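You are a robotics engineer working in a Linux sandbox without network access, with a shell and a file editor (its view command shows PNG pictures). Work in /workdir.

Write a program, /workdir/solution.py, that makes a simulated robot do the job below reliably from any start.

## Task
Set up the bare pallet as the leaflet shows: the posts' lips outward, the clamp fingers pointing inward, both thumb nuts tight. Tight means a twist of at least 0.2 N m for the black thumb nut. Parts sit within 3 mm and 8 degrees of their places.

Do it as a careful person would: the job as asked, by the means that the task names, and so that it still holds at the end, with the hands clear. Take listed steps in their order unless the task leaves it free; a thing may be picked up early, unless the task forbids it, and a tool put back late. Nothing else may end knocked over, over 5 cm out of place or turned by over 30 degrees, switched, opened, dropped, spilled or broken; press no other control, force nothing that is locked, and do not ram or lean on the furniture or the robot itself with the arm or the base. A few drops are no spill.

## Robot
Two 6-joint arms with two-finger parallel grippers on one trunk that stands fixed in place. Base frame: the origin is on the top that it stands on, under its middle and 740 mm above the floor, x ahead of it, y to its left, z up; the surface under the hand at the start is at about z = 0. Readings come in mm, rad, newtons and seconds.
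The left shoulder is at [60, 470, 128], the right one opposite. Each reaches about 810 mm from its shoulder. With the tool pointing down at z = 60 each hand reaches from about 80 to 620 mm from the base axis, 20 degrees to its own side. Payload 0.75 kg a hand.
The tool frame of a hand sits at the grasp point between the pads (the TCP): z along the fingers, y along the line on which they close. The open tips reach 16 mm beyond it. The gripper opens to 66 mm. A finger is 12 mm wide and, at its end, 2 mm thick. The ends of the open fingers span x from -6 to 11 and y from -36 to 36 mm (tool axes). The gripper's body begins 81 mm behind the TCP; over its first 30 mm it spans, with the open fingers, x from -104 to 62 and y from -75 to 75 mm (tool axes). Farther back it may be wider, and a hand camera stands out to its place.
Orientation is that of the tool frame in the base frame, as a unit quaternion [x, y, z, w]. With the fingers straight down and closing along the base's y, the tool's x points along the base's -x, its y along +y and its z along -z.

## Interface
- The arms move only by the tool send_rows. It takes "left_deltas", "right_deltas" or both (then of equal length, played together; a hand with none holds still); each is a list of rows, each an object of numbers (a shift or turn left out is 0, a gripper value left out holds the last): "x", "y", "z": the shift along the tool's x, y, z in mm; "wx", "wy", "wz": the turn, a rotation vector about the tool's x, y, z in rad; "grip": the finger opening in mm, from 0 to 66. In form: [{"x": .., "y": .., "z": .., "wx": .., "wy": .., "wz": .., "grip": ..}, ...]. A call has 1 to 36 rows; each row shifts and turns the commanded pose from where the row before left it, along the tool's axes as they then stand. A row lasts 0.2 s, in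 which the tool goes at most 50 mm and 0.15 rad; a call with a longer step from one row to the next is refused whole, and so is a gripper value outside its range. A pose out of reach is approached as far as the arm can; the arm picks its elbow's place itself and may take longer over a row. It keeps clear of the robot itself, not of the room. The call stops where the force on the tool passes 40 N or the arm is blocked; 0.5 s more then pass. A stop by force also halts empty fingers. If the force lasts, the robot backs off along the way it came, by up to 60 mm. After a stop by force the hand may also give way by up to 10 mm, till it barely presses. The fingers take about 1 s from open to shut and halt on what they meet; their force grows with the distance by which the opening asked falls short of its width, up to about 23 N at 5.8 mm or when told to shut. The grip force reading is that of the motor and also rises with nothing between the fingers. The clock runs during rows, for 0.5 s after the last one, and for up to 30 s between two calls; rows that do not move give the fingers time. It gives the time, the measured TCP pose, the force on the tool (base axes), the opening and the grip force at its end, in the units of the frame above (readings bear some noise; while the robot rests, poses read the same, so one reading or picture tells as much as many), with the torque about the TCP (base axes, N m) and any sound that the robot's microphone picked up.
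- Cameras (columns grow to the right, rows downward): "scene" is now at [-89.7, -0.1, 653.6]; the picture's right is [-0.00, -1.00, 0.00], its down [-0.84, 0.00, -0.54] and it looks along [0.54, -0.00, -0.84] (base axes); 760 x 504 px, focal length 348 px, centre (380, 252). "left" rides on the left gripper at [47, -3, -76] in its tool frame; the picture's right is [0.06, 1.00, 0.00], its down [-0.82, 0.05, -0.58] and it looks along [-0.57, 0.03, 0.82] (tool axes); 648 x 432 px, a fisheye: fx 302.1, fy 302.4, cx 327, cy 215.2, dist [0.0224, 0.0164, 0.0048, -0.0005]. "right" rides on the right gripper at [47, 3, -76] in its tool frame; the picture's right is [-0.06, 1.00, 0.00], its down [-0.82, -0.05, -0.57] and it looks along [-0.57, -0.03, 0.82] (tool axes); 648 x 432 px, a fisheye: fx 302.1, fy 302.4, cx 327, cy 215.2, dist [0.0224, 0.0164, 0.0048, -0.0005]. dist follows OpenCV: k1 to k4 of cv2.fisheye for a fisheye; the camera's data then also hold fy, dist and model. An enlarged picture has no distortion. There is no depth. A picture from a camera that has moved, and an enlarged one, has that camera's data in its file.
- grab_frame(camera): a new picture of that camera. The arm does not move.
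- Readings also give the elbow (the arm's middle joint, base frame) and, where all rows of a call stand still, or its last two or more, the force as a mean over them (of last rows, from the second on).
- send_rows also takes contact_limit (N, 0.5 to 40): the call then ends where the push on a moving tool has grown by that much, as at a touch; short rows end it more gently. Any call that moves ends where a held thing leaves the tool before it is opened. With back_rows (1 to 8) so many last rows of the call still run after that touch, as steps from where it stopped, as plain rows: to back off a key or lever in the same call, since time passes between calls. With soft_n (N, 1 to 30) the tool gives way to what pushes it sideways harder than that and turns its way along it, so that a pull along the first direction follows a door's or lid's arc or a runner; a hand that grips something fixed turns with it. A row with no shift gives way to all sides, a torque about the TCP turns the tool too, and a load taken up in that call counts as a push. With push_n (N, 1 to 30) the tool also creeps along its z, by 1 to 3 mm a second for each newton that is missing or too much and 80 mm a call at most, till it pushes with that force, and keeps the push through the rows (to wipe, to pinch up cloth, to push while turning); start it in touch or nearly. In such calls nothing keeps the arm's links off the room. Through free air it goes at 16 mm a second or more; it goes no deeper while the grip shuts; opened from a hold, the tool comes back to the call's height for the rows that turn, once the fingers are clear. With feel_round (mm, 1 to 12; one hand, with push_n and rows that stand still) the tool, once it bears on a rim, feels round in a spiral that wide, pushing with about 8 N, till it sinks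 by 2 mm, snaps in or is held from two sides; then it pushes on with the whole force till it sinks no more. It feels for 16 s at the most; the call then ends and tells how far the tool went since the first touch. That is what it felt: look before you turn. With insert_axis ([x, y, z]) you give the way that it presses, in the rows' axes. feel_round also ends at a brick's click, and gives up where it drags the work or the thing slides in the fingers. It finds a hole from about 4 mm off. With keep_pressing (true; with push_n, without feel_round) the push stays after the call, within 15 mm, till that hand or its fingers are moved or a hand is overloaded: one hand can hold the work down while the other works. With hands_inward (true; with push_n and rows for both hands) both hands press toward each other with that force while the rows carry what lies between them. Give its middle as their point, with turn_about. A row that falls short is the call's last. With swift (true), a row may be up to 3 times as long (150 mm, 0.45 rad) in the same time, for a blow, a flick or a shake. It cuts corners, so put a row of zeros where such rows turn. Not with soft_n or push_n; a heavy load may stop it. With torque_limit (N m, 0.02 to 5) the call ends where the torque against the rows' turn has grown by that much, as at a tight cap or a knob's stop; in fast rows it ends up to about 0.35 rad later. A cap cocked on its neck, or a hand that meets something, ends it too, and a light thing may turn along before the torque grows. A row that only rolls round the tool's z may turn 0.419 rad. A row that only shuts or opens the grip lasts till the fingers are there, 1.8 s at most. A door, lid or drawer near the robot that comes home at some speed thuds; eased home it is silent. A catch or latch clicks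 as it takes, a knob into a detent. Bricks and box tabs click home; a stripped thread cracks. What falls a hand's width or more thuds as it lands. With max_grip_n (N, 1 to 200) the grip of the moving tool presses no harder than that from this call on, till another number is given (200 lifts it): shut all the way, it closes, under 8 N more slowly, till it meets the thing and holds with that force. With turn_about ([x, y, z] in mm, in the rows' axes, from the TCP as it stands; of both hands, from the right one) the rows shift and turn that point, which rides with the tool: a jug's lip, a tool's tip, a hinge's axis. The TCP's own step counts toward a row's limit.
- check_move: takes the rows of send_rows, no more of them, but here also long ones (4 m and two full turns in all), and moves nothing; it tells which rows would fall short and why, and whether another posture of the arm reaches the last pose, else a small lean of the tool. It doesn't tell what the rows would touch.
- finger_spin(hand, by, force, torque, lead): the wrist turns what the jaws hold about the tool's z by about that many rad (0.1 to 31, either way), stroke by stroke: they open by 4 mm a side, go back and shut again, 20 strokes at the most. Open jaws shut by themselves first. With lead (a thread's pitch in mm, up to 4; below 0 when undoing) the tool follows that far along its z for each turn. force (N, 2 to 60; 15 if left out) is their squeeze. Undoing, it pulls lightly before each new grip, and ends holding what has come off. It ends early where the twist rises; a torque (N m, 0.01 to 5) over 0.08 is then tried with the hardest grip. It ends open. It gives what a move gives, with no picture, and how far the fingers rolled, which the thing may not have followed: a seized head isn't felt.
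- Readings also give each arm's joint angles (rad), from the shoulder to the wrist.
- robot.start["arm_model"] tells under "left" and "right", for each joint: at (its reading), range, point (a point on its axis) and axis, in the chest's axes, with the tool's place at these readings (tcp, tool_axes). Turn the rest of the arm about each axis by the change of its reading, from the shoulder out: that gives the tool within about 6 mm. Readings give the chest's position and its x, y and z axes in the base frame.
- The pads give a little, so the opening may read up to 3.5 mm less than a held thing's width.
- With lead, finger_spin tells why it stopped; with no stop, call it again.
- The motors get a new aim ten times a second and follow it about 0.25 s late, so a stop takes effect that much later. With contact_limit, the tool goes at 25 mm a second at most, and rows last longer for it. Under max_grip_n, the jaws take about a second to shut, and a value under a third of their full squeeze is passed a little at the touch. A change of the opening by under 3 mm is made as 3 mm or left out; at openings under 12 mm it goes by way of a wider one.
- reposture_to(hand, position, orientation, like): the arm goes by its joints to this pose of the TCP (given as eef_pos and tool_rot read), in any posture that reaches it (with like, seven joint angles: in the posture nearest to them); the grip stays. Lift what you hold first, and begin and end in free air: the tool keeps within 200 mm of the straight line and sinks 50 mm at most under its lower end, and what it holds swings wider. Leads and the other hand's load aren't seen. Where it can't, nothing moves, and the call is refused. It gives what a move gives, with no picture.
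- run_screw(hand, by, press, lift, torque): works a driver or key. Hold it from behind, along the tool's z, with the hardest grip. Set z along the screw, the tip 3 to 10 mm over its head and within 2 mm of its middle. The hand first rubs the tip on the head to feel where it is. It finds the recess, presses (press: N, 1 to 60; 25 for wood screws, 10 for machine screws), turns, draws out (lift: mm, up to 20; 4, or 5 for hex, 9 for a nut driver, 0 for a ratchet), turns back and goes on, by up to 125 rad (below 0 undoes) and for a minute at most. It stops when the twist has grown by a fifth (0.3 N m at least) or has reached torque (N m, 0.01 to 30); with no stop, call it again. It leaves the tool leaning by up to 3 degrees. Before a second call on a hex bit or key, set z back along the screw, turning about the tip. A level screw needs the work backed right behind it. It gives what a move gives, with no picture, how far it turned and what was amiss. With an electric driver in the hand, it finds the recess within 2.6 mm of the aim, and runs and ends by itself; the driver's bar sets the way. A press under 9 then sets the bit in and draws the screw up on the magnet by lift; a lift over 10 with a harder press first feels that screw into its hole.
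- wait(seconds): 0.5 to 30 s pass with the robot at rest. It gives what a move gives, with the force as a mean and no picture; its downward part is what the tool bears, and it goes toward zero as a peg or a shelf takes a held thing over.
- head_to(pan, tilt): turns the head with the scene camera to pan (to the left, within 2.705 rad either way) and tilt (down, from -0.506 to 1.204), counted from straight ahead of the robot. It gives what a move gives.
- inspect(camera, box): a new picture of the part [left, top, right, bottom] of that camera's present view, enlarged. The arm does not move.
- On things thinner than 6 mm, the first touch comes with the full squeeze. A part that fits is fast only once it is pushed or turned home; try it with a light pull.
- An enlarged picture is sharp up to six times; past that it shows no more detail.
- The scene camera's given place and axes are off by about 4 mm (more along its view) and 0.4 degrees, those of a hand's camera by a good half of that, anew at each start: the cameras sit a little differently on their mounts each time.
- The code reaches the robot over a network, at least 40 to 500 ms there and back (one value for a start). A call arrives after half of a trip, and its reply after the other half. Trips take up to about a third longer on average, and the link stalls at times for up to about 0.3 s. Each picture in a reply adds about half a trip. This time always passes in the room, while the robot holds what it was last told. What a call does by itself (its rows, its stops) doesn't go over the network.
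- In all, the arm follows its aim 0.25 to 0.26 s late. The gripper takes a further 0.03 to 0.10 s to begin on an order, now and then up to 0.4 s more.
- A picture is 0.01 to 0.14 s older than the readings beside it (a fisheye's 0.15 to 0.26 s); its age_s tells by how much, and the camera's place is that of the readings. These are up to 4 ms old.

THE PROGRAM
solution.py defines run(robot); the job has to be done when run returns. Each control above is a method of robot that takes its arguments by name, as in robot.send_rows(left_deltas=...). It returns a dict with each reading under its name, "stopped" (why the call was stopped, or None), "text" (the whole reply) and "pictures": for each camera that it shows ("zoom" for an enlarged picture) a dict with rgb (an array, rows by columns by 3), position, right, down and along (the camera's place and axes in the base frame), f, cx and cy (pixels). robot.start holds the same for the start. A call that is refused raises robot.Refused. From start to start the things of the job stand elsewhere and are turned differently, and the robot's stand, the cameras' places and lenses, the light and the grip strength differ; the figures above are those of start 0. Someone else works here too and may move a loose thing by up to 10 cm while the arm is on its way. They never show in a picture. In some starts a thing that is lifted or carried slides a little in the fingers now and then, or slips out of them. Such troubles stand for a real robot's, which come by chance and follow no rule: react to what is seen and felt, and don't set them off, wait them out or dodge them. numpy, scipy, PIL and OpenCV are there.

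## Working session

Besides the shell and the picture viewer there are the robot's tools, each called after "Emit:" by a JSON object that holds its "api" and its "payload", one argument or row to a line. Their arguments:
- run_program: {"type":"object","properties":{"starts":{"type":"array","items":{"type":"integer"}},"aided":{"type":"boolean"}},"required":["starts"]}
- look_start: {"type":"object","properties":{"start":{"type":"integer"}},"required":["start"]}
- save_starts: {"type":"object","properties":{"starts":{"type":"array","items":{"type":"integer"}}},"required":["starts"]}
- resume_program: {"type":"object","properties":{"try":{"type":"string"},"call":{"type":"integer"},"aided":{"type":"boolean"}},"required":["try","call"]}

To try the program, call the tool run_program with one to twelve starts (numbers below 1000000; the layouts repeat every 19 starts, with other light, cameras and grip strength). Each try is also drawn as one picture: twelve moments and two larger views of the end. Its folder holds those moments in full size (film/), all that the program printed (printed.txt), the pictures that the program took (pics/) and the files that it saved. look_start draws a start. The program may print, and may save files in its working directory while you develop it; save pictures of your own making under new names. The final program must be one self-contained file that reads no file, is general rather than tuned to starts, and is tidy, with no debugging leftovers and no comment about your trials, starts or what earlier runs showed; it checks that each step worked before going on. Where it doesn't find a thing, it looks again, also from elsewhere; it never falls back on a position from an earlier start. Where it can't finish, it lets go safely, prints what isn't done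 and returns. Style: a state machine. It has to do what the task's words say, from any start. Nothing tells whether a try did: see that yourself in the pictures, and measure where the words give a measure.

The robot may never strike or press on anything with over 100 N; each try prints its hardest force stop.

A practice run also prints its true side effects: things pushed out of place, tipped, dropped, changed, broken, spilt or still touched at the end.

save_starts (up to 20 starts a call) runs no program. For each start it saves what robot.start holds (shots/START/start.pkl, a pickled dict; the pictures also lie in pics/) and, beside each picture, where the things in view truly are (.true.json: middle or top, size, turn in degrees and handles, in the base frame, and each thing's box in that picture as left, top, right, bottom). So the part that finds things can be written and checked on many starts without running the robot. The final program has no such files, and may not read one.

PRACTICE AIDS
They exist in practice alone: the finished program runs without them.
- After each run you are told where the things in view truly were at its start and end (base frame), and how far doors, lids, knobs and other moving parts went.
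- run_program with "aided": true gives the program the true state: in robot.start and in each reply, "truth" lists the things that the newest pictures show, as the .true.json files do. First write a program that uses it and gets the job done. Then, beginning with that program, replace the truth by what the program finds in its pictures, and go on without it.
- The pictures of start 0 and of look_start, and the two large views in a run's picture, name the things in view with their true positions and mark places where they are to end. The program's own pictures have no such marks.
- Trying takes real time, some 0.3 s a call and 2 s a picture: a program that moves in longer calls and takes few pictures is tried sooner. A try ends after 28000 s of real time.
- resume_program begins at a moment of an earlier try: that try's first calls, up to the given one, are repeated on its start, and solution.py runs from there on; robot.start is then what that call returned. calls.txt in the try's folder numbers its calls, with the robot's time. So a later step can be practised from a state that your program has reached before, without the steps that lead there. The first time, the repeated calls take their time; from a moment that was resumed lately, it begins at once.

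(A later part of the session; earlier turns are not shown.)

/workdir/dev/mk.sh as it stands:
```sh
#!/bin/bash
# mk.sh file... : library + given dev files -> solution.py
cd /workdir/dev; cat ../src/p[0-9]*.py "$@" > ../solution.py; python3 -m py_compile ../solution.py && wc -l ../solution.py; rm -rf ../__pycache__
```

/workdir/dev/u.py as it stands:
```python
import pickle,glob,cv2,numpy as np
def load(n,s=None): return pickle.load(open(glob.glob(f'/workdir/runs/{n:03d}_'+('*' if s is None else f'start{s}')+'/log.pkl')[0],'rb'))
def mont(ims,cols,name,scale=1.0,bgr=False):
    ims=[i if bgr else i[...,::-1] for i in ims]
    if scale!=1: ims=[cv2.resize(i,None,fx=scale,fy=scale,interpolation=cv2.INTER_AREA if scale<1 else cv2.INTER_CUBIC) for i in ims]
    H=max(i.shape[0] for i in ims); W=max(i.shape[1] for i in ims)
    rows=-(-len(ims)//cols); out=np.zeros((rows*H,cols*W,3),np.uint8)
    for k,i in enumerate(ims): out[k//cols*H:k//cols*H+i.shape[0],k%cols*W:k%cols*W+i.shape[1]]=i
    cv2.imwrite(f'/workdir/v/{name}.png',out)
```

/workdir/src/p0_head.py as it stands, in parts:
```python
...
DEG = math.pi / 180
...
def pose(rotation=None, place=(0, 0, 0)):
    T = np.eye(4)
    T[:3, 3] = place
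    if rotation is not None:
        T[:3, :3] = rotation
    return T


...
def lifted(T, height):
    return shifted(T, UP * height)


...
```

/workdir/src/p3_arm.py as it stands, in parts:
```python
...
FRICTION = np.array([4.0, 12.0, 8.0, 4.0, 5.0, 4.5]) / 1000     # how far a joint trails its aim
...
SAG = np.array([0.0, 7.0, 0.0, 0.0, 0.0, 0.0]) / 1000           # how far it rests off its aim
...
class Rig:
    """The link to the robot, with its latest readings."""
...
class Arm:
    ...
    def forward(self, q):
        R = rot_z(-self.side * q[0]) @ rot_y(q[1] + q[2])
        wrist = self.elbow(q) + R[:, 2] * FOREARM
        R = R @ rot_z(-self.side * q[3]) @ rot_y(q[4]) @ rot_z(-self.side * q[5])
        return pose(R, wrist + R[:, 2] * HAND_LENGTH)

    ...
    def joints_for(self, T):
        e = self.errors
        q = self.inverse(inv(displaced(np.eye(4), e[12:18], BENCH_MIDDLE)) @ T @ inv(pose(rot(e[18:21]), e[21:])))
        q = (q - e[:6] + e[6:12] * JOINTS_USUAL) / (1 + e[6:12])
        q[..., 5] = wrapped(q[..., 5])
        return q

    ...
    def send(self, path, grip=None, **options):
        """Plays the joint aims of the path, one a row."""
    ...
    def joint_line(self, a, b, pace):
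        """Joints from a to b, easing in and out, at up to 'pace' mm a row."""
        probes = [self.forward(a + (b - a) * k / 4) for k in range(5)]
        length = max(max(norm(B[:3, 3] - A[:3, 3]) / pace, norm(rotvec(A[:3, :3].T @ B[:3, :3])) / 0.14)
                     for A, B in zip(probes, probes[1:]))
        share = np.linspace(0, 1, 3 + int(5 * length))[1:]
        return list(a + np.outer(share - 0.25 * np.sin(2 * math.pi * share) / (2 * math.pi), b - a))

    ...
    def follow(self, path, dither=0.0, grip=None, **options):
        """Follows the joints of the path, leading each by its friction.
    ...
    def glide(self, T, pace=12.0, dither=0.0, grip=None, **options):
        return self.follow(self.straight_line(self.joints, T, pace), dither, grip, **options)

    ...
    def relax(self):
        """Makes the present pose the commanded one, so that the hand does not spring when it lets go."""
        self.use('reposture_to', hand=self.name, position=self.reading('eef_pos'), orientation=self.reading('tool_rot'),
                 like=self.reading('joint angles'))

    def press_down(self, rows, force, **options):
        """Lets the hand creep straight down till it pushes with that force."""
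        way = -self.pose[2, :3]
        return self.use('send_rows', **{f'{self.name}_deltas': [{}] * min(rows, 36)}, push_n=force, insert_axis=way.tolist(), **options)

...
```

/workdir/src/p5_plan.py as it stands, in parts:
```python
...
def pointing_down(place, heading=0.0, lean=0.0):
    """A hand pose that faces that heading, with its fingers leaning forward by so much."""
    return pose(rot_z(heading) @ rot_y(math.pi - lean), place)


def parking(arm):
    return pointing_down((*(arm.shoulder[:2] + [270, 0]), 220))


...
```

```bash
cd /workdir; cat dev/lib.py; wc runs/020_start22/trace.txt; ls runs/020_start22 | head -20; cut -c1-170 runs/020_start22/trace.txt | head -150
```

```text
import glob as _g
for _f in sorted(_g.glob('/workdir/src/p[0-9]*.py')): exec(compile(open(_f).read(),_f,'exec'),globals())
from u import *
np.set_printoptions(precision=2, suppress=True, linewidth=170)
def overlay(view,items,scale=3,pad=12,crop=True,others=(),gain=1.0,size=None):
    E=[(visible_edges(s,T,view,others),T) for s,T in items]; P=[view.project(apply(T,e.points)) if len(e) else np.zeros((0,2)) for e,T in E]
    A=np.vstack(P)
    lo,hi=np.zeros(2,int),view.size
    if crop and len(A): lo=np.maximum(A.min(0)-pad,0).astype(int); hi=np.minimum(A.max(0)+pad,view.size).astype(int)
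    if size: scale=size/max(hi-lo)
    im=cv2.resize(np.clip(view.rgb[lo[1]:hi[1],lo[0]:hi[0]]*gain,0,255).astype('u1'),None,fx=scale,fy=scale,interpolation=cv2.INTER_CUBIC)
    for (e,T),p in zip(E,P):
        for q,f in zip((p-lo+.5)*scale-.5,e.faint): cv2.circle(im,(int(q[0]*16),int(q[1]*16)),14,(0,255,255) if f else (255,0,255),-1,cv2.LINE_AA,4)
    return im

def mkview(d):
    p=dict(rgb=d['rgb'],right=d['read'][:3,0],down=d['read'][:3,1],along=d['read'][:3,2],position=d['read'][:3,3],f=d['focal'][0],fy=d['focal'][1],cx=d['centre'][0]+.5,cy=d['centre'][1]+.5)
    if d['bend'] is not None: p['dist']=d['bend']
    v=View(p); v.pose=d['pose']; return v
import json,os,time
def pics(n,s):
    out=[]
    for f in sorted(glob.glob(f'/workdir/runs/{n:03d}_start{s}/pics/*.png')):
        d=json.load(open(f[:-4]+'.json')); d['rgb']=cv2.imread(f)[...,::-1].copy(); d['file']=f; out.append(d)
    return out
NAME={'tall corner post':'tall post','short corner post':'short post','black thumb nut':'thumb nut'}
def panos(n,s):
    P=[p for p in pics(n,s) if 'zoom' in p['file'] and p['rgb'].shape[1]==760]; return stitched(P[:6]),stitched(P[6:18])
def truth_of(s):
    import re
    T=json.load(open(glob.glob(f'/workdir/shots/{s%19}/pics/*scene.true.json')[0]))['things']; return T
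def truth_pose(t):
    k=NAME.get(t['name'],t['name']); sh=SHAPES[k]; R=rot_z((t['yaw']+(180 if 'post' in k else 270 if 'finger' in k else 0))*DEG)
    return pose(R,np.array(t['centre'])-R@sh.middle)
KINDS={k.name:k for k in PARTS}; SHAPES={k.name:k.shape for k in PARTS}
  562  6139 30484 runs/020_start22/trace.txt
calls.txt
film
film.png
log.pkl
pics
printed.txt
replies.pkl
solution.py
trace.txt
2 0 == PREPARE left None
15 22 cal True 1 [-7.3 -2.7  5.2 -2.7  4.2  0.5]
17 27 cal True 2 [ 1.3  0.7  1.1 -0.3 -0.   0.1]
19 34 cal True 3 [-0.3  0.8 -1.   0.2  0.1  0.1]
21 38 cal True 4 [-0.6 -0.2  0.1  0.1 -0.2 -0. ]
25 48 cal True 1 [-8.7  4.7  1.1  2.1 -1.2 -0.1]
27 53 cal True 2 [-1.2 -1.8 -1.4 -0.2 -0.1  0. ]
29 60 cal True 3 [-0.4 -0.4  0.5  0.1 -0.  -0. ]
31 65 cal True 4 [-0.8 -0.3  1.  -0.1 -0.2 -0. ]
31 65 == SURVEY right None
38 70 survey True [285.7  46.2] -90.06 missing []
38 70 == PLAN right None
38 70 plan rest pad [195.2 383.2  15.9] up 1.00 left cost 0.0 tilt 0 11
38 70 == APPROACH left rest pad
40 78 sight [(0.78)] 0.92 [ 1.3 -0.   0.3 -0.  -0.  -1.2]
42 83 sight [(0.81)] 0.95 [ 0.4  0.3  0.2 -0.1 -0.  -1. ]
42 83 off [-0.9  0.4 -0.3] [-0.1 -0.4  0.8]
42 83 == GRIP left rest pad
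43 85 grip 26.6 23.8
45 87 sight [(0.82)] 1.00 [ 0.   0.1 -0.   0.4 -0.6  0. ]
45 87 == CARRY left rest pad
45 87 place [285.76 101.2   32.  ] True tilt 1 [ 1.04  0.39  1.64 -0.07  1.12 -0.02]
47 95 sight [(0.76)] 1.00 [-0.3 -0.3 -0.5  0.1  0.  -0. ]
47 95 == ALIGN left rest pad
48 95 pallet True [-0.4  0.1  0.   0.   0.1 -0.1]
50 100 sight [(0.73)] 1.00 [-0.5  0.2 -0.2  0.   0.   0. ]
51 100 pallet True [-0.2 -0.3  0.2  0.   0.  -0. ]
51 100 align [-2.3  0.9 -0.9  0.3  0.1  0.1] 2.5 0.3
53 105 sight [(0.72)] 1.00 [-0.7  0.2 -0.3  0.  -0.   0. ]
54 105 pallet True [ 0.1  0.  -0.1  0.   0.   0. ]
54 105 align [-0.2  0.6 -0.8  0.   0.   0.3] 0.6 0.0
54 105 == INSERT left rest pad
56 108 sight [(0.71)] 1.00 [-0.8  0.5 -0.   1.7  1.2 -0. ]
56 108 insert 0 [ 2.7 -3.6 16.4  0.3  0.3  0.4] [-0.6, 1.9, 4.8] None
58 117 sight [(0.72)] 1.00 [-0.2 -0.2  0.3 -0.3  0.   0. ]
58 117 insert 1 [0.2 0.3 0.3 0.  0.1 0.7] [-0.2, 0.0, -0.3] stopped in row 10 (left hand): it sank and bears again, or is held from two sides; the commanded pose is now t
58 117 == RELEASE left rest pad
62 123 pallet True [-0.   0.  -0.1  0.   0.  -0. ]
63 123 sight [(0.77)] 0.99 [-0.1  0.2  0.2  0.   0.1 -0.6]
63 123 seated 0.2 0.2 0.1
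63 123 == SURVEY left rest pad
70 129 survey True [285.7  46.2] -90.06 missing []
70 129 == PLAN left None
70 129 plan rest pad [59.4 44.8 15.9] up 1.00 left cost 12.3 tilt 30 11
70 129 == APPROACH left rest pad
73 139 sight [(0.96)] 1.00 [ 0.   0.8 -0.4 -0.1  0.1 -0. ]
75 145 sight [(0.96)] 1.00 [ 0.4 -0.1  0.1 -0.   0.1 -0. ]
75 145 off [-1.   0.7  1.4] [-0.3 -0.  -0.1]
75 145 == GRIP left rest pad
76 146 grip 26.8 24.1
78 149 sight [(0.95)] 1.00 [ 0.  -0.1 -0.1  0.   0.5 -0. ]
78 149 == CARRY left rest pad
78 149 place [285.63 -18.8   32.  ] True tilt 30 [1.01 0.51 1.54 0.44 0.82 2.01]
80 157 sight [(0.9)] 0.97 [ 0.4  0.3 -1.3 -1.3  0.6  0. ]
80 157 == ALIGN left rest pad
81 157 pallet True [-0.2 -0.1 -0.2 -0.1 -0.  -0. ]
83 162 sight [(0.89)] 0.96 [ 0.2  0.3 -0.2  0.1  0.  -0. ]
84 162 pallet True [ 0.2  0.2 -0.1  0.  -0.  -0. ]
84 162 align [ 0.6 -1.3  2.6 -0.2  0.1  0.3] 1.5 0.3
86 166 sight [(0.92)] 1.00 [ 0.4  0.1 -0.3  0.1  0.1 -0. ]
87 166 pallet True [-0.2  0.1  0.1 -0.   0.  -0. ]
87 166 align [-0.6  1.6 -0.8  0.2  0.1 -0.2] 1.8 0.2
89 171 sight [(0.89)] 0.96 [ 0.3  0.3 -0.3  0.   0.  -0. ]
90 171 pallet True [-0.   0.  -0.1  0.  -0.   0. ]
90 171 align [ 0.1 -1.2  0.3 -0.1  0.1  0. ] 1.2 0.2
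90 171 == INSERT left rest pad
92 174 sight [(0.91)] 0.96 [ 0.6  0.4 -0.5  0.3 -0.1  0. ]
92 174 insert 0 [ 3.1 -4.9 16.  -1.4 -0.5  0.6] [0.1, -1.5, 8.1] None
94 184 sight [(0.93)] 1.00 [ 0.6  0.6 -0.2  1.5 -0.2  0. ]
94 184 insert 1 [ 0.1 -0.2  0.  -0.2 -0.3  1.2] [-1.1, 0.1, 0.4] stopped in row 10 (left hand): it sank and bears again, or is held from two sides; the commanded pose is 
94 184 == RELEASE left rest pad
98 190 pallet True [ 0.2 -0.1  0.1 -0.  -0.  -0. ]
99 190 sight [(0.93)] 1.00 [-0.1 -0.1  0.1 -0.   0.   0. ]
99 190 seated 0.1 0.1 0.0
99 190 == SURVEY left rest pad
106 196 survey True [285.7  46.2] -90.06 missing []
106 196 == PLAN left None
106 196 plan locating pin [189.7 237.8  21.9] up 1.00 left cost 0.0 tilt 0 11
106 196 == APPROACH left locating pin
108 205 sight [(0.7)] 0.76 [ 0.3  0.2  0.  -0.3  0.1 -0.4]
110 211 sight [(0.69)] 0.74 [ 0.3 -0.1  0.2 -0.   0.   0.2]
110 211 off [0.1 0.9 1. ] [ 0.   0.2 -0.3]
110 211 == GRIP left locating pin
111 212 grip 13.7 23.6
113 215 sight [(0.48)] 0.44 [-0.3  0.5 -0.5  0.7 -0.6  0. ]
113 215 == CARRY left locating pin
113 215 place [227.76 106.24  32.  ] True tilt 1 [ 1.15  0.29  1.79 -0.07  1.06  0.1 ]
115 222 sight [(0.51)] 0.51 [-0.2 -0.2 -0.8  0.2  0.1  0. ]
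115 222 == ALIGN left locating pin
116 222 pallet True [ 0.  -0.2  0.  -0.  -0.1 -0. ]
118 226 sight [(0.52)] 0.55 [-0.3 -0.2  0.6 -0.8 -0.4  0. ]
119 226 pallet True [-0.1 -0.1  0.1 -0.   0.   0. ]
119 226 align [ 0.1 -0.4  0.5 -0.8 -0.4  0.1] 0.6 0.9
119 226 == INSERT left locating pin
121 230 sight [(0.37)] 0.40 [ 0.5 -1.4 -0.4  1.1  0.9 -0. ]
121 230 insert 0 [ 3.  -5.6 15.8 -1.  -0.1  0.2] [-0.2, -0.5, 7.6] None
123 247 sight [(0.52)] 0.53 [-1.6  1.8  3.5  0.4  0.4  0. ]
123 247 insert 1 [ 2.4 -3.1 16.4 -0.7  0.5 -0.1] [-0.9, 1.8, 11.4] None
125 264 sight [(0.52)] 0.54 [-0.8 -0.   2.7  0.8  0.6 -0. ]
125 264 insert 2 [ 3.9 -1.6 16.3 -0.   1.2  1.5] [-3.9, 3.6, 10.8] None
126 272 TROUBLE the locating pin does not go home
126 272 == RECOVER left locating pin
128 275 == CARRY left locating pin
128 275 place [100. 140.  16.] False tilt 2 [ 1.46  0.12  2.13 -0.08  0.86 -0.11]
130 283 sight [(0.6)] 0.58 [-0.3 -0.1  1.5 -3.   0.1 -0. ]
130 283 == SET_DOWN left locating pin
132 288 sight [(0.57)] 0.56 [-0.4 -0.1 -0.4  0.2 -0.  -0. ]
133 290 down [-0.3 -3.7  1.9 -0.6 -0.1  0.1] [0.3, 0.3, 0.4]
136 294 == SURVEY left locating pin
143 300 survey True [285.7  46.2] -90.05 missing []
143 300 == PLAN left None
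143 300 plan locating pin [ 99.7 136.3  16. ] up 1.00 left cost 0.0 tilt 0 11
143 300 == APPROACH left locating pin
145 309 sight [(0.74)] 0.82 [-0.9  1.  -0.6  0.  -0.   3. ]
147 315 sight [(0.71)] 0.74 [ 0.4 -0.1  0.2  0.1  0.  -0.3]
147 315 off [-0.8  2.4 -0.1] [-0.1 -0.2  0.3]
149 320 sight [(0.72)] 0.76 [ 0.3 -0.1 -0.1 -0.1  0.   0.2]
149 320 off [-0.5 -0.7  0.5] [-0.1 -0.1 -0.3]
149 320 == GRIP left locating pin
150 321 grip 13.8 23.6
152 324 sight [(0.6)] 0.60 [-0.7  0.3 -0.2  0.2  0.5  0. ]
152 324 == CARRY left locating pin
152 324 place [227.77 106.24  32.  ] True tilt 0 [ 1.16  0.29  1.79 -0.1   1.07  0.12]
154 331 sight [(0.51)] 0.50 [-0.2 -0.3 -0.4  0.  -0.2 -0. ]
154 331 == ALIGN left locating pin
155 331 pallet True [ 0.   0.1  0.1  0.  -0.  -0. ]
157 335 sight [(0.47)] 0.49 [-0.3 -0.1  0.2 -0.6 -0.5  0. ]
158 335 pallet True [-0.1 -0.1  0.3  0.   0.  -0. ]
158 335 align [-1.   0.4  0.8 -0.8 -0.4  0.1] 0.9 0.9
158 335 == INSERT left locating pin
160 339 sight [(0.33)] 0.28 [-0.  -1.   0.  -0.   0.2 -0. ]
160 339 TROUBLE the locating pin does not show in the fingers
160 339 == RECOVER left locating pin
162 342 == CARRY left locating pin
162 342 place [227.77 106.24  32.  ] True tilt 1 [ 1.16  0.3   1.78 -0.09  1.09  0.11]
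164 348 sight [(0.54)] 0.50 [-1.   1.2 -0.3  4.2  2.   0. ]
164 348 == ALIGN left locating pin
165 348 pallet True [ 0.1 -0.2 -0.  -0.  -0.  -0. ]
167 353 sight [(0.53)] 0.53 [-0.4 -0.3  0.1 -0.7 -0.6  0. ]
168 353 pallet True [-0.   0.   0.2  0.   0.  -0. ]
168 353 align [ 0.2 -0.4  1.3 -1.  -0.5  0.1] 0.8 1.1
168 353 == INSERT left locating pin
170 356 sight [(0.37)] 0.40 [ 1.3 -2.6 -0.8  0.6  0.3 -0. ]
170 356 insert 0 [ 4.3 -6.8 15.7 -1.9 -0.8  0.3] [0.5, -0.2, 5.2] None
172 373 sight [(0.53)] 0.49 [-2.3  3.7  2.7  2.2  1.1  0. ]
172 373 insert 1 [ 3.1 -2.8 16.1  0.6 -0.1 -0. ] [0.8, 4.9, 8.8] None
174 390 sight [(0.54)] 0.54 [-0.4 -0.3  2.4 -1.4 -0.7  0. ]
174 390 insert 2 [ 3.2 -2.4 16.5 -1.2 -0.7  1.7] [2.3, -5.2, 7.9] None
175 406 TROUBLE the locating pin does not go home
175 406 == RECOVER left locating pin
```

```bash
cd /workdir; sed -n '151,562p' runs/020_start22/trace.txt | grep -v "pallet True" | grep -v "== [AGCRS]" | cut -c1-130 | grep -v "sight \[(0.[6-9]"
```

```text
177 409 place [100. 140.  16.] False tilt 4 [ 1.46  0.1   2.16 -0.07  0.82 -0.13]
179 417 sight [(0.56)] 0.53 [-0.5  0.6  1.7  0.   0.2 -0. ]
181 422 sight [(0.53)] 0.51 [-0.5  0.2  0.   0.1  0.1 -0. ]
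182 424 down [ 1.  -2.9  2.9 -1.  -0.1  0.4] [-0.2, -0.3, 1.5]
192 434 survey True [285.7  46.2] -90.06 missing []
192 434 == PLAN left None
192 434 plan locating pin [101.  137.1  16. ] up 1.00 left cost 0.0 tilt 0 11
196 449 off [1.7 0.3 0. ] [-0.   0.2 -0.1]
197 450 grip 13.8 24.2
199 453 sight [(0.59)] 0.59 [-0.4  0.4  0.   0.3 -0.3 -0. ]
199 453 place [227.77 106.24  32.  ] True tilt 0 [ 1.15  0.3   1.79 -0.08  1.06  0.11]
201 460 sight [(0.54)] 0.58 [-0.1 -0.3 -0.2 -0.6 -0.5  0. ]
204 465 sight [(0.52)] 0.55 [-0.4  0.1  0.1  0.1  0.1  0. ]
205 465 align [ 0.1  0.3 -0.2  0.1  0.1  0.3] 0.4 0.2
205 465 == INSERT left locating pin
207 468 sight [(0.37)] 0.41 [ 0.4 -0.7  0.8  1.   0.2 -0. ]
207 468 insert 0 [ 3.2 -5.1 16.9 -0.5 -0.5  0.3] [1.3, -2.7, 6.8] None
209 478 insert 1 [ 0.6 -0.6 -0.2  0.1  0.1  0.8] [0.8, -1.2, 0.9] stopped in row 10 (left hand): it sank and bears again, or is he
214 484 seated 0.5 -0.7 0.1
221 490 survey True [285.7  46.2] -90.05 missing []
221 490 == PLAN left None
221 490 plan locating pin [199.7 298.9  21.9] up 1.00 left cost 0.2 tilt 8 11
225 504 off [-0.4  0.4 -1.1] [-0.1 -0.4 -0.1]
226 505 grip 13.8 23.9
228 508 sight [(0.59)] 0.58 [-0.4  0.2 -0.5  0.  -0.6  0. ]
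228 508 place [343.65 -13.88  32.  ] True tilt 7 [ 1.06  0.74  1.04 -0.07  1.24  0.01]
231 517 sight [(0.53)] 0.48 [-0.2 -0.4  0.  -1.  -0.6  0. ]
234 522 sight [(0.54)] 0.49 [ 0.  -0.2 -0.1 -0.   0.1  0. ]
235 522 align [ 0.8 -1.8  3.8 -0.4 -0.1  0.1] 2.0 0.4
237 526 sight [(0.51)] 0.48 [-0.1  0.1 -0.3 -0.   0.   0. ]
238 526 align [-2.   0.9 -0.7  0.4  0.2 -0. ] 2.3 0.5
240 531 sight [(0.56)] 0.53 [-0.3 -0.  -0.3  0.1  0.1  0. ]
241 531 align [ 1.   0.1  0.4 -0.1 -0.   0.2] 1.1 0.1
241 531 == INSERT left locating pin
243 534 sight [(0.57)] 0.53 [-0.4  0.6  0.1  1.9  1.2 -0. ]
243 534 insert 0 [ 2.8 -2.4 17.1  0.5  0.5  0.3] [1.5, -2.4, 7.8] None
245 551 sight [(0.5)] 0.48 [-0.1 -0.4  3.2 -0.8 -0.5  0. ]
245 551 insert 1 [ 3.1 -2.5 17.  -0.6 -0.1  0.4] [-1.7, 2.8, 6.8] None
247 564 sight [(0.58)] 0.60 [ 0.1  0.   1.  -1.5 -0.9  0. ]
247 564 insert 2 [ 0.   0.5  0.8 -2.6 -1.1  0.7] [0.9, -1.3, 3.5] stopped in row 10 (left hand): it sank and bears again, or is he
252 570 seated 0.3 -0.3 0.2
259 576 survey True [285.7  46.2] -90.05 missing []
259 576 == PLAN left None
259 576 plan tall post [287.4 452.3  15.6] up 1.00 left cost 0.0 tilt 1 11
263 591 off [0.6 0.6 0.6] [-0.   0.2  0.1]
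264 593 grip 25.0 23.5
266 595 place [233.83 166.22  32.  ] True tilt 1 [ 1.07  0.12  1.97 -0.07  1.06 -0.5 ]
273 610 align [-1.2 -0.3  0.1  0.2  0.3  0.2] 1.3 0.4
276 614 align [ 0.8 -0.  -0.   0.3  0.  -0.1] 0.8 0.3
276 614 == INSERT left tall post
278 618 insert 0 [ 2.7 -3.4 14.7 -0.  -0.4  0. ] [0.0, 1.2, 6.0] None
280 627 insert 1 [-0.1 -0.6 -1.5 -0.1 -0.1  0.1] [0.9, 0.0, 3.9] stopped in row 10 (left hand): it sank and bears again, or is hel
285 633 seated 0.5 -1.9 0.1
292 638 survey True [285.7  46.2] -90.04 missing []
292 638 == PLAN left None
292 638 plan tall post [116.6  57.8  15.8] up 1.00 left cost 1.1 tilt 7 11
297 657 off [ 0.6  1.6 -0.5] [-0.1  0.   0.2]
298 659 grip 25.1 24.3
300 661 place [337.77 166.12  32.  ] True tilt 8 [0.79 0.35 1.64 0.02 1.24 0.76]
306 674 align [ 0.6 -0.8  1.  -0.2 -0.2  0.1] 1.1 0.3
306 674 == INSERT left tall post
308 677 insert 0 [ 3.3 -2.8 14.6 -1.1 -0.2  0.1] [-0.8, 0.0, 4.1] None
310 686 insert 1 [ 1.   0.4 -1.2 -0.8  0.7 -0.1] [-0.2, -2.3, 5.4] stopped in row 10 (left hand): it sank and bears again, or is h
315 693 seated 1.0 -1.7 0.3
322 697 survey True [285.7  46.2] -90.02 missing []
322 697 == PLAN left None
322 697 plan short post [285.6 224.6  15.8] up 1.00 left cost 0.6 tilt 7 11
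326 712 off [0.5 0.4 0.2] [0.  0.2 0.1]
327 714 grip 25.0 23.9
329 716 place [233.63 -68.83  32.  ] True tilt 7 [ 1.32  0.86  0.82 -0.21  1.45  1.33]
336 731 align [ 0.2  1.   1.5  0.  -0.   0.2] 1.0 0.2
336 731 == INSERT left short post
338 734 insert 0 [ 1.2  0.1  4.9 -0.6 -0.5  0. ] [-1.3, 4.7, 2.8] None
340 752 insert 1 [ 1.3 -0.3 -0.8 -0.5  1.1 -0. ] [-8.1, 12.9, 10.4] None
345 759 seated 0.9 -1.8 1.2
352 766 survey True [285.7  46.1] -90.00 missing []
352 766 == PLAN left None
352 766 plan short post [424.8 135.   15.8] up 1.00 left cost 1.2 tilt 16 11
357 782 off [-0.8  0.4  0.1] [-0.2  0.6 -0. ]
358 783 grip 25.0 25.0
360 786 place [337.68 -68.93  32.  ] True tilt 16 [ 1.07  0.84  0.86  0.06  1.2  -0.54]
367 803 align [-1.5 -0.8  1.2 -0.   0.2  0.2] 1.7 0.3
370 808 align [ 0.5  0.3 -0.4  0.1 -0.1  0.2] 0.6 0.3
370 808 == INSERT left short post
372 812 insert 0 [ 0.8 -1.2 13.3 -0.6 -0.4  0.5] [-1.5, 1.3, 6.5] None
374 816 insert 1 [ 0.5 -1.2 -0.5  1.5 -0.4  0.5] [0.7, -0.8, 0.4] stopped in row 10 (left hand): it sank and bears again, or is he
379 823 seated 0.8 -1.1 0.4
386 830 survey True [285.7  46.1] -90.00 missing []
386 830 == PLAN left None
386 830 plan spacer sleeve [ 394.6 -318.     0. ] up 1.00 right cost 0.2 tilt 0 11
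390 843 off [ 0.4 -0.1  1.3] [-0.1  0.1  1. ]
391 844 grip 19.0 23.8
393 847 place [225.68  41.05  32.  ] True tilt 0 [ 1.24  0.73  1.    0.01  1.45 -2.43]
400 863 align [-0.6 -0.9  0.2 -0.1 -0.   0.1] 1.1 0.1
400 863 == INSERT right spacer sleeve
402 870 insert 0 [ 0.4 -0.   0.2  0.3 -0.1  0.1] [2.2, 3.0, 5.6] None
407 877 seated 0.4 0.1 0.0
415 886 survey True [285.7  46.1] -89.99 missing []
415 886 == PLAN right None
415 886 plan spacer sleeve [ 330.8 -223.6   -0. ] up 1.00 right cost 2.2 tilt 22 11
417 895 sight [(0.0)] 0.00 [ 0.  0.  0.  0.  0. -0.]
417 895 TROUBLE the spacer sleeve is not where it was seen
427 904 survey True [285.7  46.1] -89.99 missing []
427 904 == PLAN right None
427 904 plan spacer sleeve [ 253.8 -263.6   -0. ] up 1.00 right cost 2.3 tilt 22 11
431 917 off [ 0.  -0.7  1.2] [-0.2 -0.  -0.1]
432 919 grip 19.0 24.1
434 921 place [345.69  41.06  32.  ] True tilt 22 [ 1.14  0.75  1.02 -0.32  1.18  0.98]
440 934 align [-0.   0.7  2.3  0.1 -0.1  0.1] 0.7 0.1
440 934 == INSERT right spacer sleeve
442 940 insert 0 [-0.1  0.5  0.9  1.3 -0.5  0.3] [0.7, 1.2, 1.9] None
447 947 seated 0.4 0.4 0.1
454 953 survey True [285.7  46.1] -89.99 missing []
454 953 == PLAN right None
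454 953 plan clamp finger [  92.5 -142.2   -0.1] up 1.00 right cost 0.3 tilt 0 11
459 970 off [-0.  -0.5  1.2] [ 0.2 -0.6  0.3]
460 972 grip 21.0 24.4
462 974 place [225.69  41.05  68.  ] True tilt 1 [ 1.24  0.73  0.92 -0.01  1.53 -1.89]
470 997 align [ 1.3 -0.9 -1.7 -0.4  1.   0.2] 1.6 1.1
473 1001 align [-0.4 -0.2 -1.4 -0.3 -0.9 -0.2] 0.4 1.0
473 1001 == INSERT right clamp finger
475 1006 insert 0 [-0.1  0.4  0.7  0.6 -0.  -0. ] [1.0, 3.4, 7.3] None
480 1012 seated 0.6 0.9 0.7
487 1020 survey True [285.7  46.1] -89.99 missing []
487 1020 == PLAN right None
487 1020 plan clamp finger [  -5.9 -266.3    0. ] up 1.00 right cost 2.4 tilt 22 11
491 1035 off [-1.2 -0.4  0.8] [-0.1 -0.1 -0. ]
492 1037 grip 21.0 24.2
494 1039 place [345.68  41.06  68.  ] True tilt 22 [ 1.18  0.8   0.85 -0.37  1.39 -1.91]
501 1056 align [ 1.1  1.3  4.4  0.2 -0.3  0. ] 1.7 0.4
504 1060 align [ 0.3 -0.8 -3.7 -0.2  0.1 -0.2] 0.9 0.3
504 1060 == INSERT right clamp finger
506 1064 insert 0 [0.6 0.4 0.1 0.6 0.  0.2] [0.2, 2.2, 4.9] None
511 1071 seated 0.8 0.4 0.3
518 1079 survey True [285.7  46.1] -89.99 missing []
518 1079 == PLAN right None
518 1079 plan thumb nut [132.   -3.6   0. ] up 1.00 left cost 0.0 tilt 0 11
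523 1096 off [1.  0.3 0.1] [-0.1  0.3 -0.5]
524 1097 grip 26.2 23.7
526 1100 sight [(0.57)] 0.60 [-0.9 -0.2 -0.4  0.2  0.4  0. ]
526 1100 place [345.69  41.07  80.  ] True tilt 0 [ 1.01  0.63  1.08 -0.09  1.44 -0.04]
532 1111 align [-1.2  0.4 -2.8  0.9  0.3  0.2] 1.2 0.9
534 1116 sight [(0.59)] 0.62 [-0.2 -0.1 -0.   0.1  0.1  0. ]
535 1116 align [ 0.6 -0.6  1.9 -0.2 -0.   0.4] 0.9 0.2
535 1116 == INSERT left thumb nut
537 1120 insert 0 [ 2.1 -2.9 14.3  1.6  0.7  0.5] [0.7, -1.1, 9.7] None
539 1128 sight [(0.57)] 0.61 [-0.3  0.2 -0.  -0.2 -0.1  0. ]
539 1128 insert 1 [-0.1  0.7  8.   1.2  0.4  0.9] [-0.3, 0.7, -2.4] stopped in row 10 (left hand): it sank and bears again, or is 
544 1134 sight [(0.49)] 0.50 [-0.3  0.8  1.4  0.6  0.8 -0.4]
544 1134 seated 0.9 1.4 1.0
544 1134 nut left [345.7  41.1 103. ] lean 0.0
548 1144 centre [-1.   0.2 -0.8]
551 1152 stroke [-2.29  0.29  0.48] -2.691299362649973 [0.06, 0.07, 0.0] [1.0, -0.9, -0.6] 25.9 None
555 1162 stroke [-0.77 -0.38  1.06] -2.6925218941753633 [-0.2, 0.0, 0.06] [1.6, -1.0, -0.4] 26.4 None
559 1172 stroke [-1.79  0.09  0.18] -2.6919437551622156 [-0.13, -0.06, 0.0] [-0.2, 0.2, -0.9] 26.6 None
563 1183 stroke [-0.56 -0.56  1.67] -2.692686829646756 [-0.19, -0.08, 0.01] [0.8, 0.2, -1.0] 25.9 None
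567 1194 stroke [-1.27 -0.2   0.28] -2.692429830532493 [-0.16, 0.14, 0.02] [1.2, -1.2, -0.6] 26.0 None
571 1204 stroke [-1.37 -0.3   0.49] -2.6878634442659664 [-0.18, 0.09, 0.01] [1.2, -2.0, -0.6] 26.5 None
575 1214 stroke [-0.97 -0.5  -0.01] -2.6945639130909096 [-0.24, -0.06, 0.0] [1.8, -1.8, 0.3] 26.5 None
579 1224 stroke [-0.86 -0.32 -0.82] -2.6864887265157495 [-0.02, -0.04, 0.16] [0.9, -2.0, -0.6] 25.8 None
583 1231 stroke [-0.96  0.36  0.07] 2.4765157231068655 [0.1, 0.17, -0.28] [2.3, -2.8, 2.2] 26.0 stopped in row 3 (left hand): the 
587 1238 centre [-0.5  1.6 -0.6]
589 1243 centre [1.1 0.1 0.2]
590 1243 sight [(0.58)] 0.64 [-0.   0.7 -7.3  0.5  0.2  0. ]
590 1243 nut height 0.24280997726522457
590 1243 == TIGHTEN left thumb nut
608 1265 tighten [-0.01  0.01  0.02 -0.01 -0.02 -0.  ] [0.   0.21 0.22 0.33 0.33 0.37 0.35 0.35 0.39 0.32 0.26] 26.3 23.8
618 1274 survey True [285.6  46.2] -89.98 missing []
618 1274 == PLAN left None
618 1274 plan thumb nut [ 422.2 -149.9   -0. ] up 1.00 right cost 0.2 tilt 0 11
622 1288 off [ 0.3 -1.1 -0. ] [ 0.5  0.1 -0.3]
623 1290 grip 26.3 24.0
625 1292 place [225.61  41.14  80.  ] True tilt 0 [1.23 0.71 0.91 0.   1.56 2.01]
628 1302 sight [(0.37)] 0.39 [-0.1 -0.5  0.2 -1.  -0.6 -0. ]
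631 1306 sight [(0.55)] 0.58 [ 0.1 -0.3 -0.6  1.   0.7  0. ]
632 1306 align [-0.1  0.4 -1.2  1.   0.5 -0.1] 0.4 1.2
632 1306 == INSERT right thumb nut
634 1310 sight [(0.57)] 0.59 [ 0.  -0.6 -0.2 -0.6  0.   0. ]
634 1310 insert 0 [0.1 0.2 8.2 1.1 0.3 0.1] [1.4, 2.4, 7.8] None
639 1317 sight [(0.49)] 0.49 [-0.2  0.2  0.8 -0.2  1.  -0.2]
639 1317 seated 0.3 0.8 1.0
639 1317 nut right [225.6  41.1 103. ] lean 0.0
644 1332 centre [-1.4 -0.3  0.3]
646 1336 centre [ 0.7  0.1 -0.6]
649 1344 stroke [ 0.69 -0.69 -1.78] 2.6905527032607903 [-0.02, -0.08, 0.03] [1.1, 0.7, 0.1] 26.3 None
653 1354 stroke [ 0.39  0.22 -0.43] 2.693870997768239 [0.06, 0.09, 0.03] [1.5, 4.6, 0.5] 25.8 None
657 1365 stroke [0.49 0.01 0.85] 2.6925589075702123 [0.0, 0.01, 0.05] [0.6, -0.1, -0.3] 26.4 None
661 1375 stroke [ 0.5  -1.19  0.73] 2.6909028140095943 [-0.07, -0.1, 0.02] [-0.3, 0.1, 1.6] 26.5 None
665 1386 stroke [ 0.59 -0.89 -0.69] 2.695437967895983 [-0.07, -0.16, 0.04] [-0.2, 0.2, -0.2] 26.0 None
669 1397 stroke [ 0.79  0.12 -1.33] 2.6930946007703573 [0.06, -0.12, 0.05] [1.0, 4.8, 0.8] 25.9 None
673 1407 stroke [ 0.49 -1.09 -0.78] 2.6891842930870498 [-0.01, -0.07, 0.07] [0.6, 1.7, 1.4] 26.5 None
677 1414 stroke [-0.62 -0.27 -0.48] -2.337318219943149 [0.02, -0.02, -0.06] [-1.6, -2.0, 0.4] 25.9 stopped in row 3 (right hand): 
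681 1421 centre [-0.2  0.  -1.2]
682 1421 sight [(0.53)] 0.54 [-0.3 -0.3 -7.  -0.6  0.4 -0. ]
682 1421 nut height 0.5401306281555662
682 1421 == TIGHTEN right thumb nut
711 1457 tighten [0.02 0.02 0.01 0.04 0.04 0.04] [0.   0.02 0.05 0.08 0.09 0.07 0.07 0.12 0.17 0.17 0.16 0.2  0.27 0.26 0.29 0.34 
721 1467 survey True [285.6  46.1] -89.99 missing []
721 1467 == PLAN right None
721 1467 == VERIFY right None
```

```bash
cd /workdir/dev; cat > x1.py <<'EOF'
def run(robot):
    np.set_printoptions(precision=1, suppress=True, linewidth=200)
    rig = Rig(robot); out = open('out.txt', 'w')
    for arm in rig.arms: arm.glide(parking(arm), 35)
    for arm in rig.arms:
        for place, lean in (((230, 110), 0), ((340, -10), 10)):
            place = (place[0], place[1] * arm.side, 150)
            T = pointing_down(place, math.atan2(place[1] - arm.shoulder[1], place[0] - 60) + 0.5, lean * DEG)
            q = arm.joints_for(T); s = np.sign(arm.joints_for(lifted(T, -3)) - q + 1e-5)
            arm.follow(arm.joint_line(arm.joints, q, 40))
            print(arm.name, q, s, file=out)
            for n, back in ((3, 2.5), (6, 2.5)):
                corr = np.zeros(6)
                for k in range(5):
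                    aim = q + corr + s * FRICTION
                    start = aim - s * FRICTION * (2 + back)
                    arm.send([start] * 2 + [start + (aim - start) * x for x in np.linspace(0, 1, n + 1)[1:]] + [aim] * 2)
                    err = arm.joints - q
                    print(n, k, err * 1000, arm.pose[:3, 3] - T[:3, 3], file=out)
                    if k >= 1: corr = corr - err
            arm.follow([q + corr], dither=2); print('dither', (arm.joints - q) * 1000, file=out)
            arm.settled = False; arm.aim = arm.forward(q + corr - SAG)
            corr = np.zeros(6)
            for k in range(2):
                aim = q + corr + s * FRICTION; start = aim - s * FRICTION * 4.5
                arm.send([start] * 2 + [start + (aim - start) * x for x in np.linspace(0, 1, 7)[1:]] + [aim] * 2)
                corr = corr - (arm.joints - q)
            print('before press', arm.pose[:3, 3] - T[:3, 3], file=out)
            for k in range(3):
                arm.press_down(2, 3); print('press', arm.pose[:3, 3] - T[:3, 3], file=out)
        arm.relax(); arm.follow(arm.joint_line(arm.joints, arm.joints_for(parking(arm)), 40))
    out.close()
EOF
./mk.sh x1.py
```

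```text
1852 ../solution.py
```

Emit:
{"api": "run_program", "payload": {
  "starts": [22,23]
}}

```text
start 22: the program ran to its end; ended at 172 s after 76 calls; force stops 0; side effects: none; picture: runs/021_start22/film.png
truly, at the start (base frame, mm): tall corner post middle [290.0, 456.0, 37.0], turned 4.0 degrees; tall corner post middle [120.0, 61.0, 37.0], turned -76.0 degrees; short corner post middle [289.0, 228.0, 28.0], turned 6.0 degrees; short corner post middle [429.0, 139.0, 28.0], turned -82.0 degrees; rest pad middle [64.0, 48.0, 21.0], turned 178.0 degrees; locating pin middle [203.0, 303.0, 38.0], turned -99.0 degrees; rest pad middle [199.0, 387.0, 21.0], turned -3.0 degrees; locating pin middle [194.0, 241.0, 38.0], turned -99.0 degrees; spacer sleeve middle [336.0, -220.0, 18.0], turned -71.0 degrees; clamp finger middle [6.0, -261.0, 6.0], turned 107.0 degrees; spacer sleeve middle [399.0, -314.0, 18.0], turned 59.0 degrees; clamp finger middle [102.0, -145.0, 6.0], turned 39.0 degrees; black thumb nut middle [136.0, 0.0, 8.0], turned 147.0 degrees; black thumb nut middle [427.0, -146.0, 8.0], turned -80.0 degrees; post block middle [355.0, 305.0, 11.0], turned -90.0 degrees; pin block middle [168.0, 277.0, 11.0], turned -99.0 degrees
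truly, at the end (base frame, mm): tall corner post middle [290.0, 456.0, 37.0], turned 4.0 degrees; tall corner post middle [120.0, 61.0, 37.0], turned -76.0 degrees; short corner post middle [289.0, 228.0, 28.0], turned 6.0 degrees; short corner post middle [429.0, 139.0, 28.0], turned -82.0 degrees; rest pad middle [64.0, 48.0, 21.0], turned 178.0 degrees; locating pin middle [203.0, 303.0, 38.0], turned -99.0 degrees; rest pad middle [199.0, 387.0, 21.0], turned -3.0 degrees; locating pin middle [194.0, 241.0, 38.0], turned -99.0 degrees; spacer sleeve middle [336.0, -220.0, 18.0], turned -71.0 degrees; clamp finger middle [6.0, -261.0, 6.0], turned 107.0 degrees; spacer sleeve middle [399.0, -314.0, 18.0], turned 59.0 degrees; clamp finger middle [102.0, -145.0, 6.0], turned 39.0 degrees; black thumb nut middle [136.0, 0.0, 8.0], turned 147.0 degrees; black thumb nut middle [427.0, -146.0, 8.0], turned -80.0 degrees; post block middle [355.0, 305.0, 11.0], turned -90.0 degrees; pin block middle [168.0, 277.0, 11.0], turned -99.0 degrees

start 23: the program ran to its end; ended at 199 s after 76 calls; force stops 0; side effects: none; picture: runs/021_start23/film.png
truly, at the start (base frame, mm): tall corner post middle [457.0, 449.0, 37.0], turned -48.0 degrees; tall corner post middle [510.0, 228.0, 37.0], turned -42.0 degrees; short corner post middle [196.0, 178.0, 28.0], turned 34.0 degrees; short corner post middle [550.0, 436.0, 28.0], turned -81.0 degrees; rest pad middle [100.0, 68.0, 21.0], turned 170.0 degrees; locating pin middle [347.0, 332.0, 38.0], turned -85.0 degrees; rest pad middle [385.0, 426.0, 21.0], turned -29.0 degrees; locating pin middle [352.0, 270.0, 38.0], turned -85.0 degrees; spacer sleeve middle [256.0, 38.0, 18.0], turned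 131.0 degrees; clamp finger middle [337.0, -388.0, 6.0], turned 115.0 degrees; clamp finger middle [630.0, -155.0, 6.0], turned 59.0 degrees; black thumb nut middle [536.0, -179.0, 8.0], turned 8.0 degrees; black thumb nut middle [266.0, -34.0, 8.0], turned 7.0 degrees; bare pallet middle [390.0, 10.0, 47.0], turned -90.0 degrees; pin block middle [319.0, 298.0, 11.0], turned -85.0 degrees; post block middle [455.0, 305.0, 11.0], turned -90.0 degrees
truly, at the end (base frame, mm): tall corner post middle [457.0, 449.0, 37.0], turned -48.0 degrees; tall corner post middle [510.0, 228.0, 37.0], turned -42.0 degrees; short corner post middle [196.0, 178.0, 28.0], turned 34.0 degrees; short corner post middle [550.0, 436.0, 28.0], turned -81.0 degrees; rest pad middle [100.0, 68.0, 21.0], turned 170.0 degrees; locating pin middle [347.0, 332.0, 38.0], turned -85.0 degrees; rest pad middle [385.0, 426.0, 21.0], turned -29.0 degrees; locating pin middle [352.0, 270.0, 38.0], turned -85.0 degrees; spacer sleeve middle [256.0, 38.0, 18.0], turned 131.0 degrees; clamp finger middle [337.0, -388.0, 6.0], turned 115.0 degrees; spacer sleeve middle [558.0, -363.0, 18.0], turned 157.0 degrees; clamp finger middle [630.0, -155.0, 6.0], turned 59.0 degrees; black thumb nut middle [536.0, -179.0, 8.0], turned 8.0 degrees; black thumb nut middle [266.0, -34.0, 8.0], turned 7.0 degrees; pin block middle [319.0, 298.0, 11.0], turned -85.0 degrees; post block middle [455.0, 305.0, 11.0], turned -90.0 degrees
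```

```bash
cd /workdir/runs; cat 021_start22/out.txt; head -32 021_start23/out.txt
```

```text
left [ 1.1  0.2  1.6 -0.   1.4  0.5] [ 1.  1.  1.  1. -1.  1.]
3 0 [ 2.4 14.9 -1.6 -2.6 -4.8  8.9] [ 0.3 -1.7 -5.5]
3 1 [ 0.2  8.2  3.8 -4.1 -4.9  7.1] [ 0.7  0.2 -4.4]
3 2 [ 0.5 -4.7  2.3  0.   2.4  0.1] [-0.7  1.   1.2]
3 3 [ 0.4 -1.9  2.9  1.5  0.4 -2.8] [-0.8  0.6 -0.1]
3 4 [-1.7  6.1 -5.5  3.   2.2 -2.8] [ 0.6 -1.  -0.8]
6 0 [ 2.6  7.1  1.7 -4.1 -1.5  0.6] [-0.2 -0.1 -3.3]
6 1 [ 3.6  9.4 -2.5 -5.5  1.8  4.4] [-0.1 -0.6 -3. ]
6 2 [-2.8 -0.5  1.4  2.9 -1.  -1.9] [ 0.4  0.4 -0.2]
6 3 [ 2.2  2.6 -3.6 -5.7  4.   4.9] [ 0.3 -0.1  0. ]
6 4 [-1.1  3.  -0.6  2.9 -2.4 -4.7] [ 0.2 -0.7 -1. ]
dither [-3.5 -2.6 -0.6  1.4  1.7 -0.4]
before press [-1.2 -0.2  0.5]
press [-1.   0.1 -1.6]
press [-1.1 -0.2 -4.7]
press [-1.4  0.2 -6.9]
left [ 1.1  0.6  0.9 -0.1  1.5  0.5] [ 1. -1.  1. -1. -1.  1.]
3 0 [ 3.7 22.7 -2.8 -2.1  2.4  5.5] [ -1.2  -1.2 -11.7]
3 1 [ 1.2 23.3 -4.3  2.   4.5  8.5] [ -0.8  -0.8 -11.7]
3 2 [ 1.7 -7.2 11.2 -2.4 -7.4  2.7] [-0.8  0.4  0.6]
3 3 [-2.3  0.7 -2.4  2.8  4.7 -4.3] [0.4 0.8 0.2]
3 4 [ 2.4  0.7  1.5 -3.8 -4.2  3.1] [-0.2 -0.8 -0.7]
6 0 [ 1.2 24.2 -3.2  3.8  3.7  4.6] [ -1.1  -0.9 -12.6]
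6 1 [ 0.9 20.7  1.5  2.2  1.1  6.5] [ -0.9  -0.3 -12.1]
6 2 [ 0.1 -3.8  5.2 -0.7 -3.7  0.7] [-0.1  0.3  0.5]
6 3 [-0.4  3.7 -5.   2.5  1.7 -2.2] [ 0.1 -0.7 -0.5]
6 4 [ 2.2 -2.   0.9 -5.4 -2.2  4.7] [ 0.  -0.3  1. ]
dither [-2.5 -1.8 -4.1  3.1  3.  -8.9]
before press [0.  0.1 0.5]
press [-0.5  0.2 -2.4]
press [-0.3 -0.  -5.5]
press [-0.3 -0.3 -9.3]
right [ 1.1  0.2  1.6  0.   1.4 -0.5] [ 1.  1.  1.  1. -1.  1.]
3 0 [ 0.1 12.   0.4 -2.7 -1.  -1.6] [ 0.6  0.1 -4.9]
3 1 [-1.1  7.2 11.8 -6.6 -6.4 -1.8] [ 0.8 -2.3 -6.3]
3 2 [ 0.9 -0.6 -3.7  0.7 -0.2  7. ] [-0.   1.1  1.3]
3 3 [-1.3  4.2 -4.  -0.7  4.2 -1.9] [ 0.7  0.  -0.5]
3 4 [ 1.9 -2.4 -4.9 -0.6  5.4  1.2] [-0.5  0.4  2.4]
6 0 [-0.2  5.3  7.5 -5.9 -4.6 -1.1] [ 0.7 -1.4 -4.3]
6 1 [ 0.7  7.2  3.6 -4.6  1.2  1. ] [ 0.1 -1.2 -3.9]
6 2 [ 1.  -1.5  1.3 -3.2 -3.  -0.5] [0.3 0.1 0.2]
6 3 [-1.6  2.8 -1.7  0.6  0.9 -3.9] [ 0.6  0.1 -0.6]
6 4 [-1.7 -1.8  5.6  2.6 -2.5  5.5] [-0.3 -1.  -0.9]
dither [ 1.6  1.6 -6.2 -4.5  4.   0.3]
before press [ 0.4 -0.1  1.2]
press [ 0.2 -0.1 -0.9]
press [ 0.4 -0.1 -4. ]
press [ 0.3  0.  -7. ]
right [ 1.   0.6  0.9  0.1  1.5 -0.5] [ 1. -1.  1.  1. -1. -1.]
3 0 [ 4.2 18.7  3.3  0.8 -3.   1.8] [ -2.    1.5 -11.4]
3 1 [ 4.4 18.3  1.   3.6  3.1  2.3] [ -3.    1.2 -10.5]
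3 2 [-0.6 -3.   7.  -1.  -2.6 -2.1] [ 0.  -1.  -0.6]
3 3 [-1.  -2.2  1.8 -0.2 -2.6  0.4] [ 0.6 -0.2  0.7]
3 4 [ 1.6  1.3 -1.2 -1.9 -0.9  1.7] [-0.2  0.6 -0.3]
6 0 [ 1.6 15.1  7.5  3.1 -3.7 -2.5] [ -1.5   0.4 -10.7]
6 1 [ 2.5 11.3 14.2  3.  -6.7 -1.8] [ -2.3  -0.  -10.7]
6 2 [ 1.1  1.9 -1.6 -1.5  0.8  2.8] [-0.2  0.3 -0.6]
6 3 [-1.5  1.4 -5.9 -1.2  5.9  0.5] [ 0.9 -0.6  1. ]
6 4 [ 1.4 -0.6 -1.3  0.8  2.8 -2.5] [-1.   0.2  0.7]
dither [-2.8 -4.2  0.2 -2.9 -2.4  0.4]
before press [ 0.7 -0.8  1.1]
press [ 0.8 -0.6 -1.4]
press [ 0.9 -0.3 -3.9]
press [ 0.9 -0.2 -7.7]
left [ 1.1  0.2  1.6 -0.   1.4  0.5] [ 1.  1.  1.  1. -1.  1.]
3 0 [-0.1  6.6  0.3 -1.3 -2.6  1.6] [ 0.5 -0.4 -2.7]
3 1 [ 2.7  5.4 -0.1 -4.2 -0.9  6.9] [-0.1 -0.4 -2.1]
3 2 [-4.4  2.7 -0.2  5.9  0.2 -8.8] [ 0.6  0.2 -1. ]
3 3 [ 5.5  0.4 -0.9 -1.4  2.   5.3] [-1.8 -0.7  0.1]
3 4 [-2.7 -1.2  2.  -1.5 -2.1 -2.9] [ 1.2  0.7 -0.1]
6 0 [ 2.9 10.  -1.9 -1.1  1.9  8.9] [-0.7 -0.7 -3.4]
6 1 [ 0.8  8.7 -2.2  0.3  2.   6.6] [-0.2 -0.5 -2.8]
6 2 [ 0.3 -2.7  7.4 -1.5 -6.1  0.2] [-0.2  0.8 -1.1]
6 3 [-1.8  1.6 -3.3  1.5  3.  -7. ] [ 0.5 -0.1  0.3]
6 4 [ 2.3  3.3 -2.8  1.5  0.9  3.3] [-0.8 -1.1 -0.5]
dither [-1.4 -2.3 -2.7 -2.8  7.9  0.6]
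before press [-0.6 -0.2  0.1]
press [-0.7 -0.4 -1.7]
press [-0.6 -0.1 -4.2]
press [-1.   0.1 -7.1]
left [ 1.1  0.6  0.9 -0.1  1.5  0.5] [ 1. -1.  1. -1. -1.  1.]
3 0 [  4.2  12.7  11.6  -2.2 -10.6   2.3] [ -1.6  -1.1 -10.5]
3 1 [ 3.8 16.6  4.7 -2.1 -4.9  1.5] [ -1.3  -1.2 -10.6]
3 2 [-1.  -3.1  4.3  2.2 -3.5  1.4] [0.  0.2 0.4]
3 3 [  0.4   9.5 -12.6  -0.1   9.2  -3.8] [ 0.2 -0.7 -1.4]
3 4 [-0.2 -7.9  9.7  0.9 -8.6 -2. ] [-0.2  0.2  1.4]
6 0 [ 3.  18.9  1.3 -1.9 -3.9  0.5] [ -0.7  -1.4 -10.8]
6 1 [ 2.6 21.2 -1.  -1.9 -3.9  0.1] [ -0.3  -1.7 -11.3]
6 2 [ 2.  -7.4 10.8 -2.6 -6.8  4.7] [-0.9  0.4  0.8]
6 3 [-1.3  3.2 -3.   2.5  3.  -1.2] [ 0.2  0.1 -0.9]
6 4 [ 1.7  4.1 -6.9 -1.7  4.6 -4.6] [-0.3 -0.7 -0.1]
dither [-1.2 -4.3  1.9  5.3  2.7 -1.3]
before press [-0.2 -0.  -1.8]
press [-0.1 -0.1 -3.8]
press [ 0.4 -0.3 -8.2]
press [  0.1   0.3 -12.4]
```

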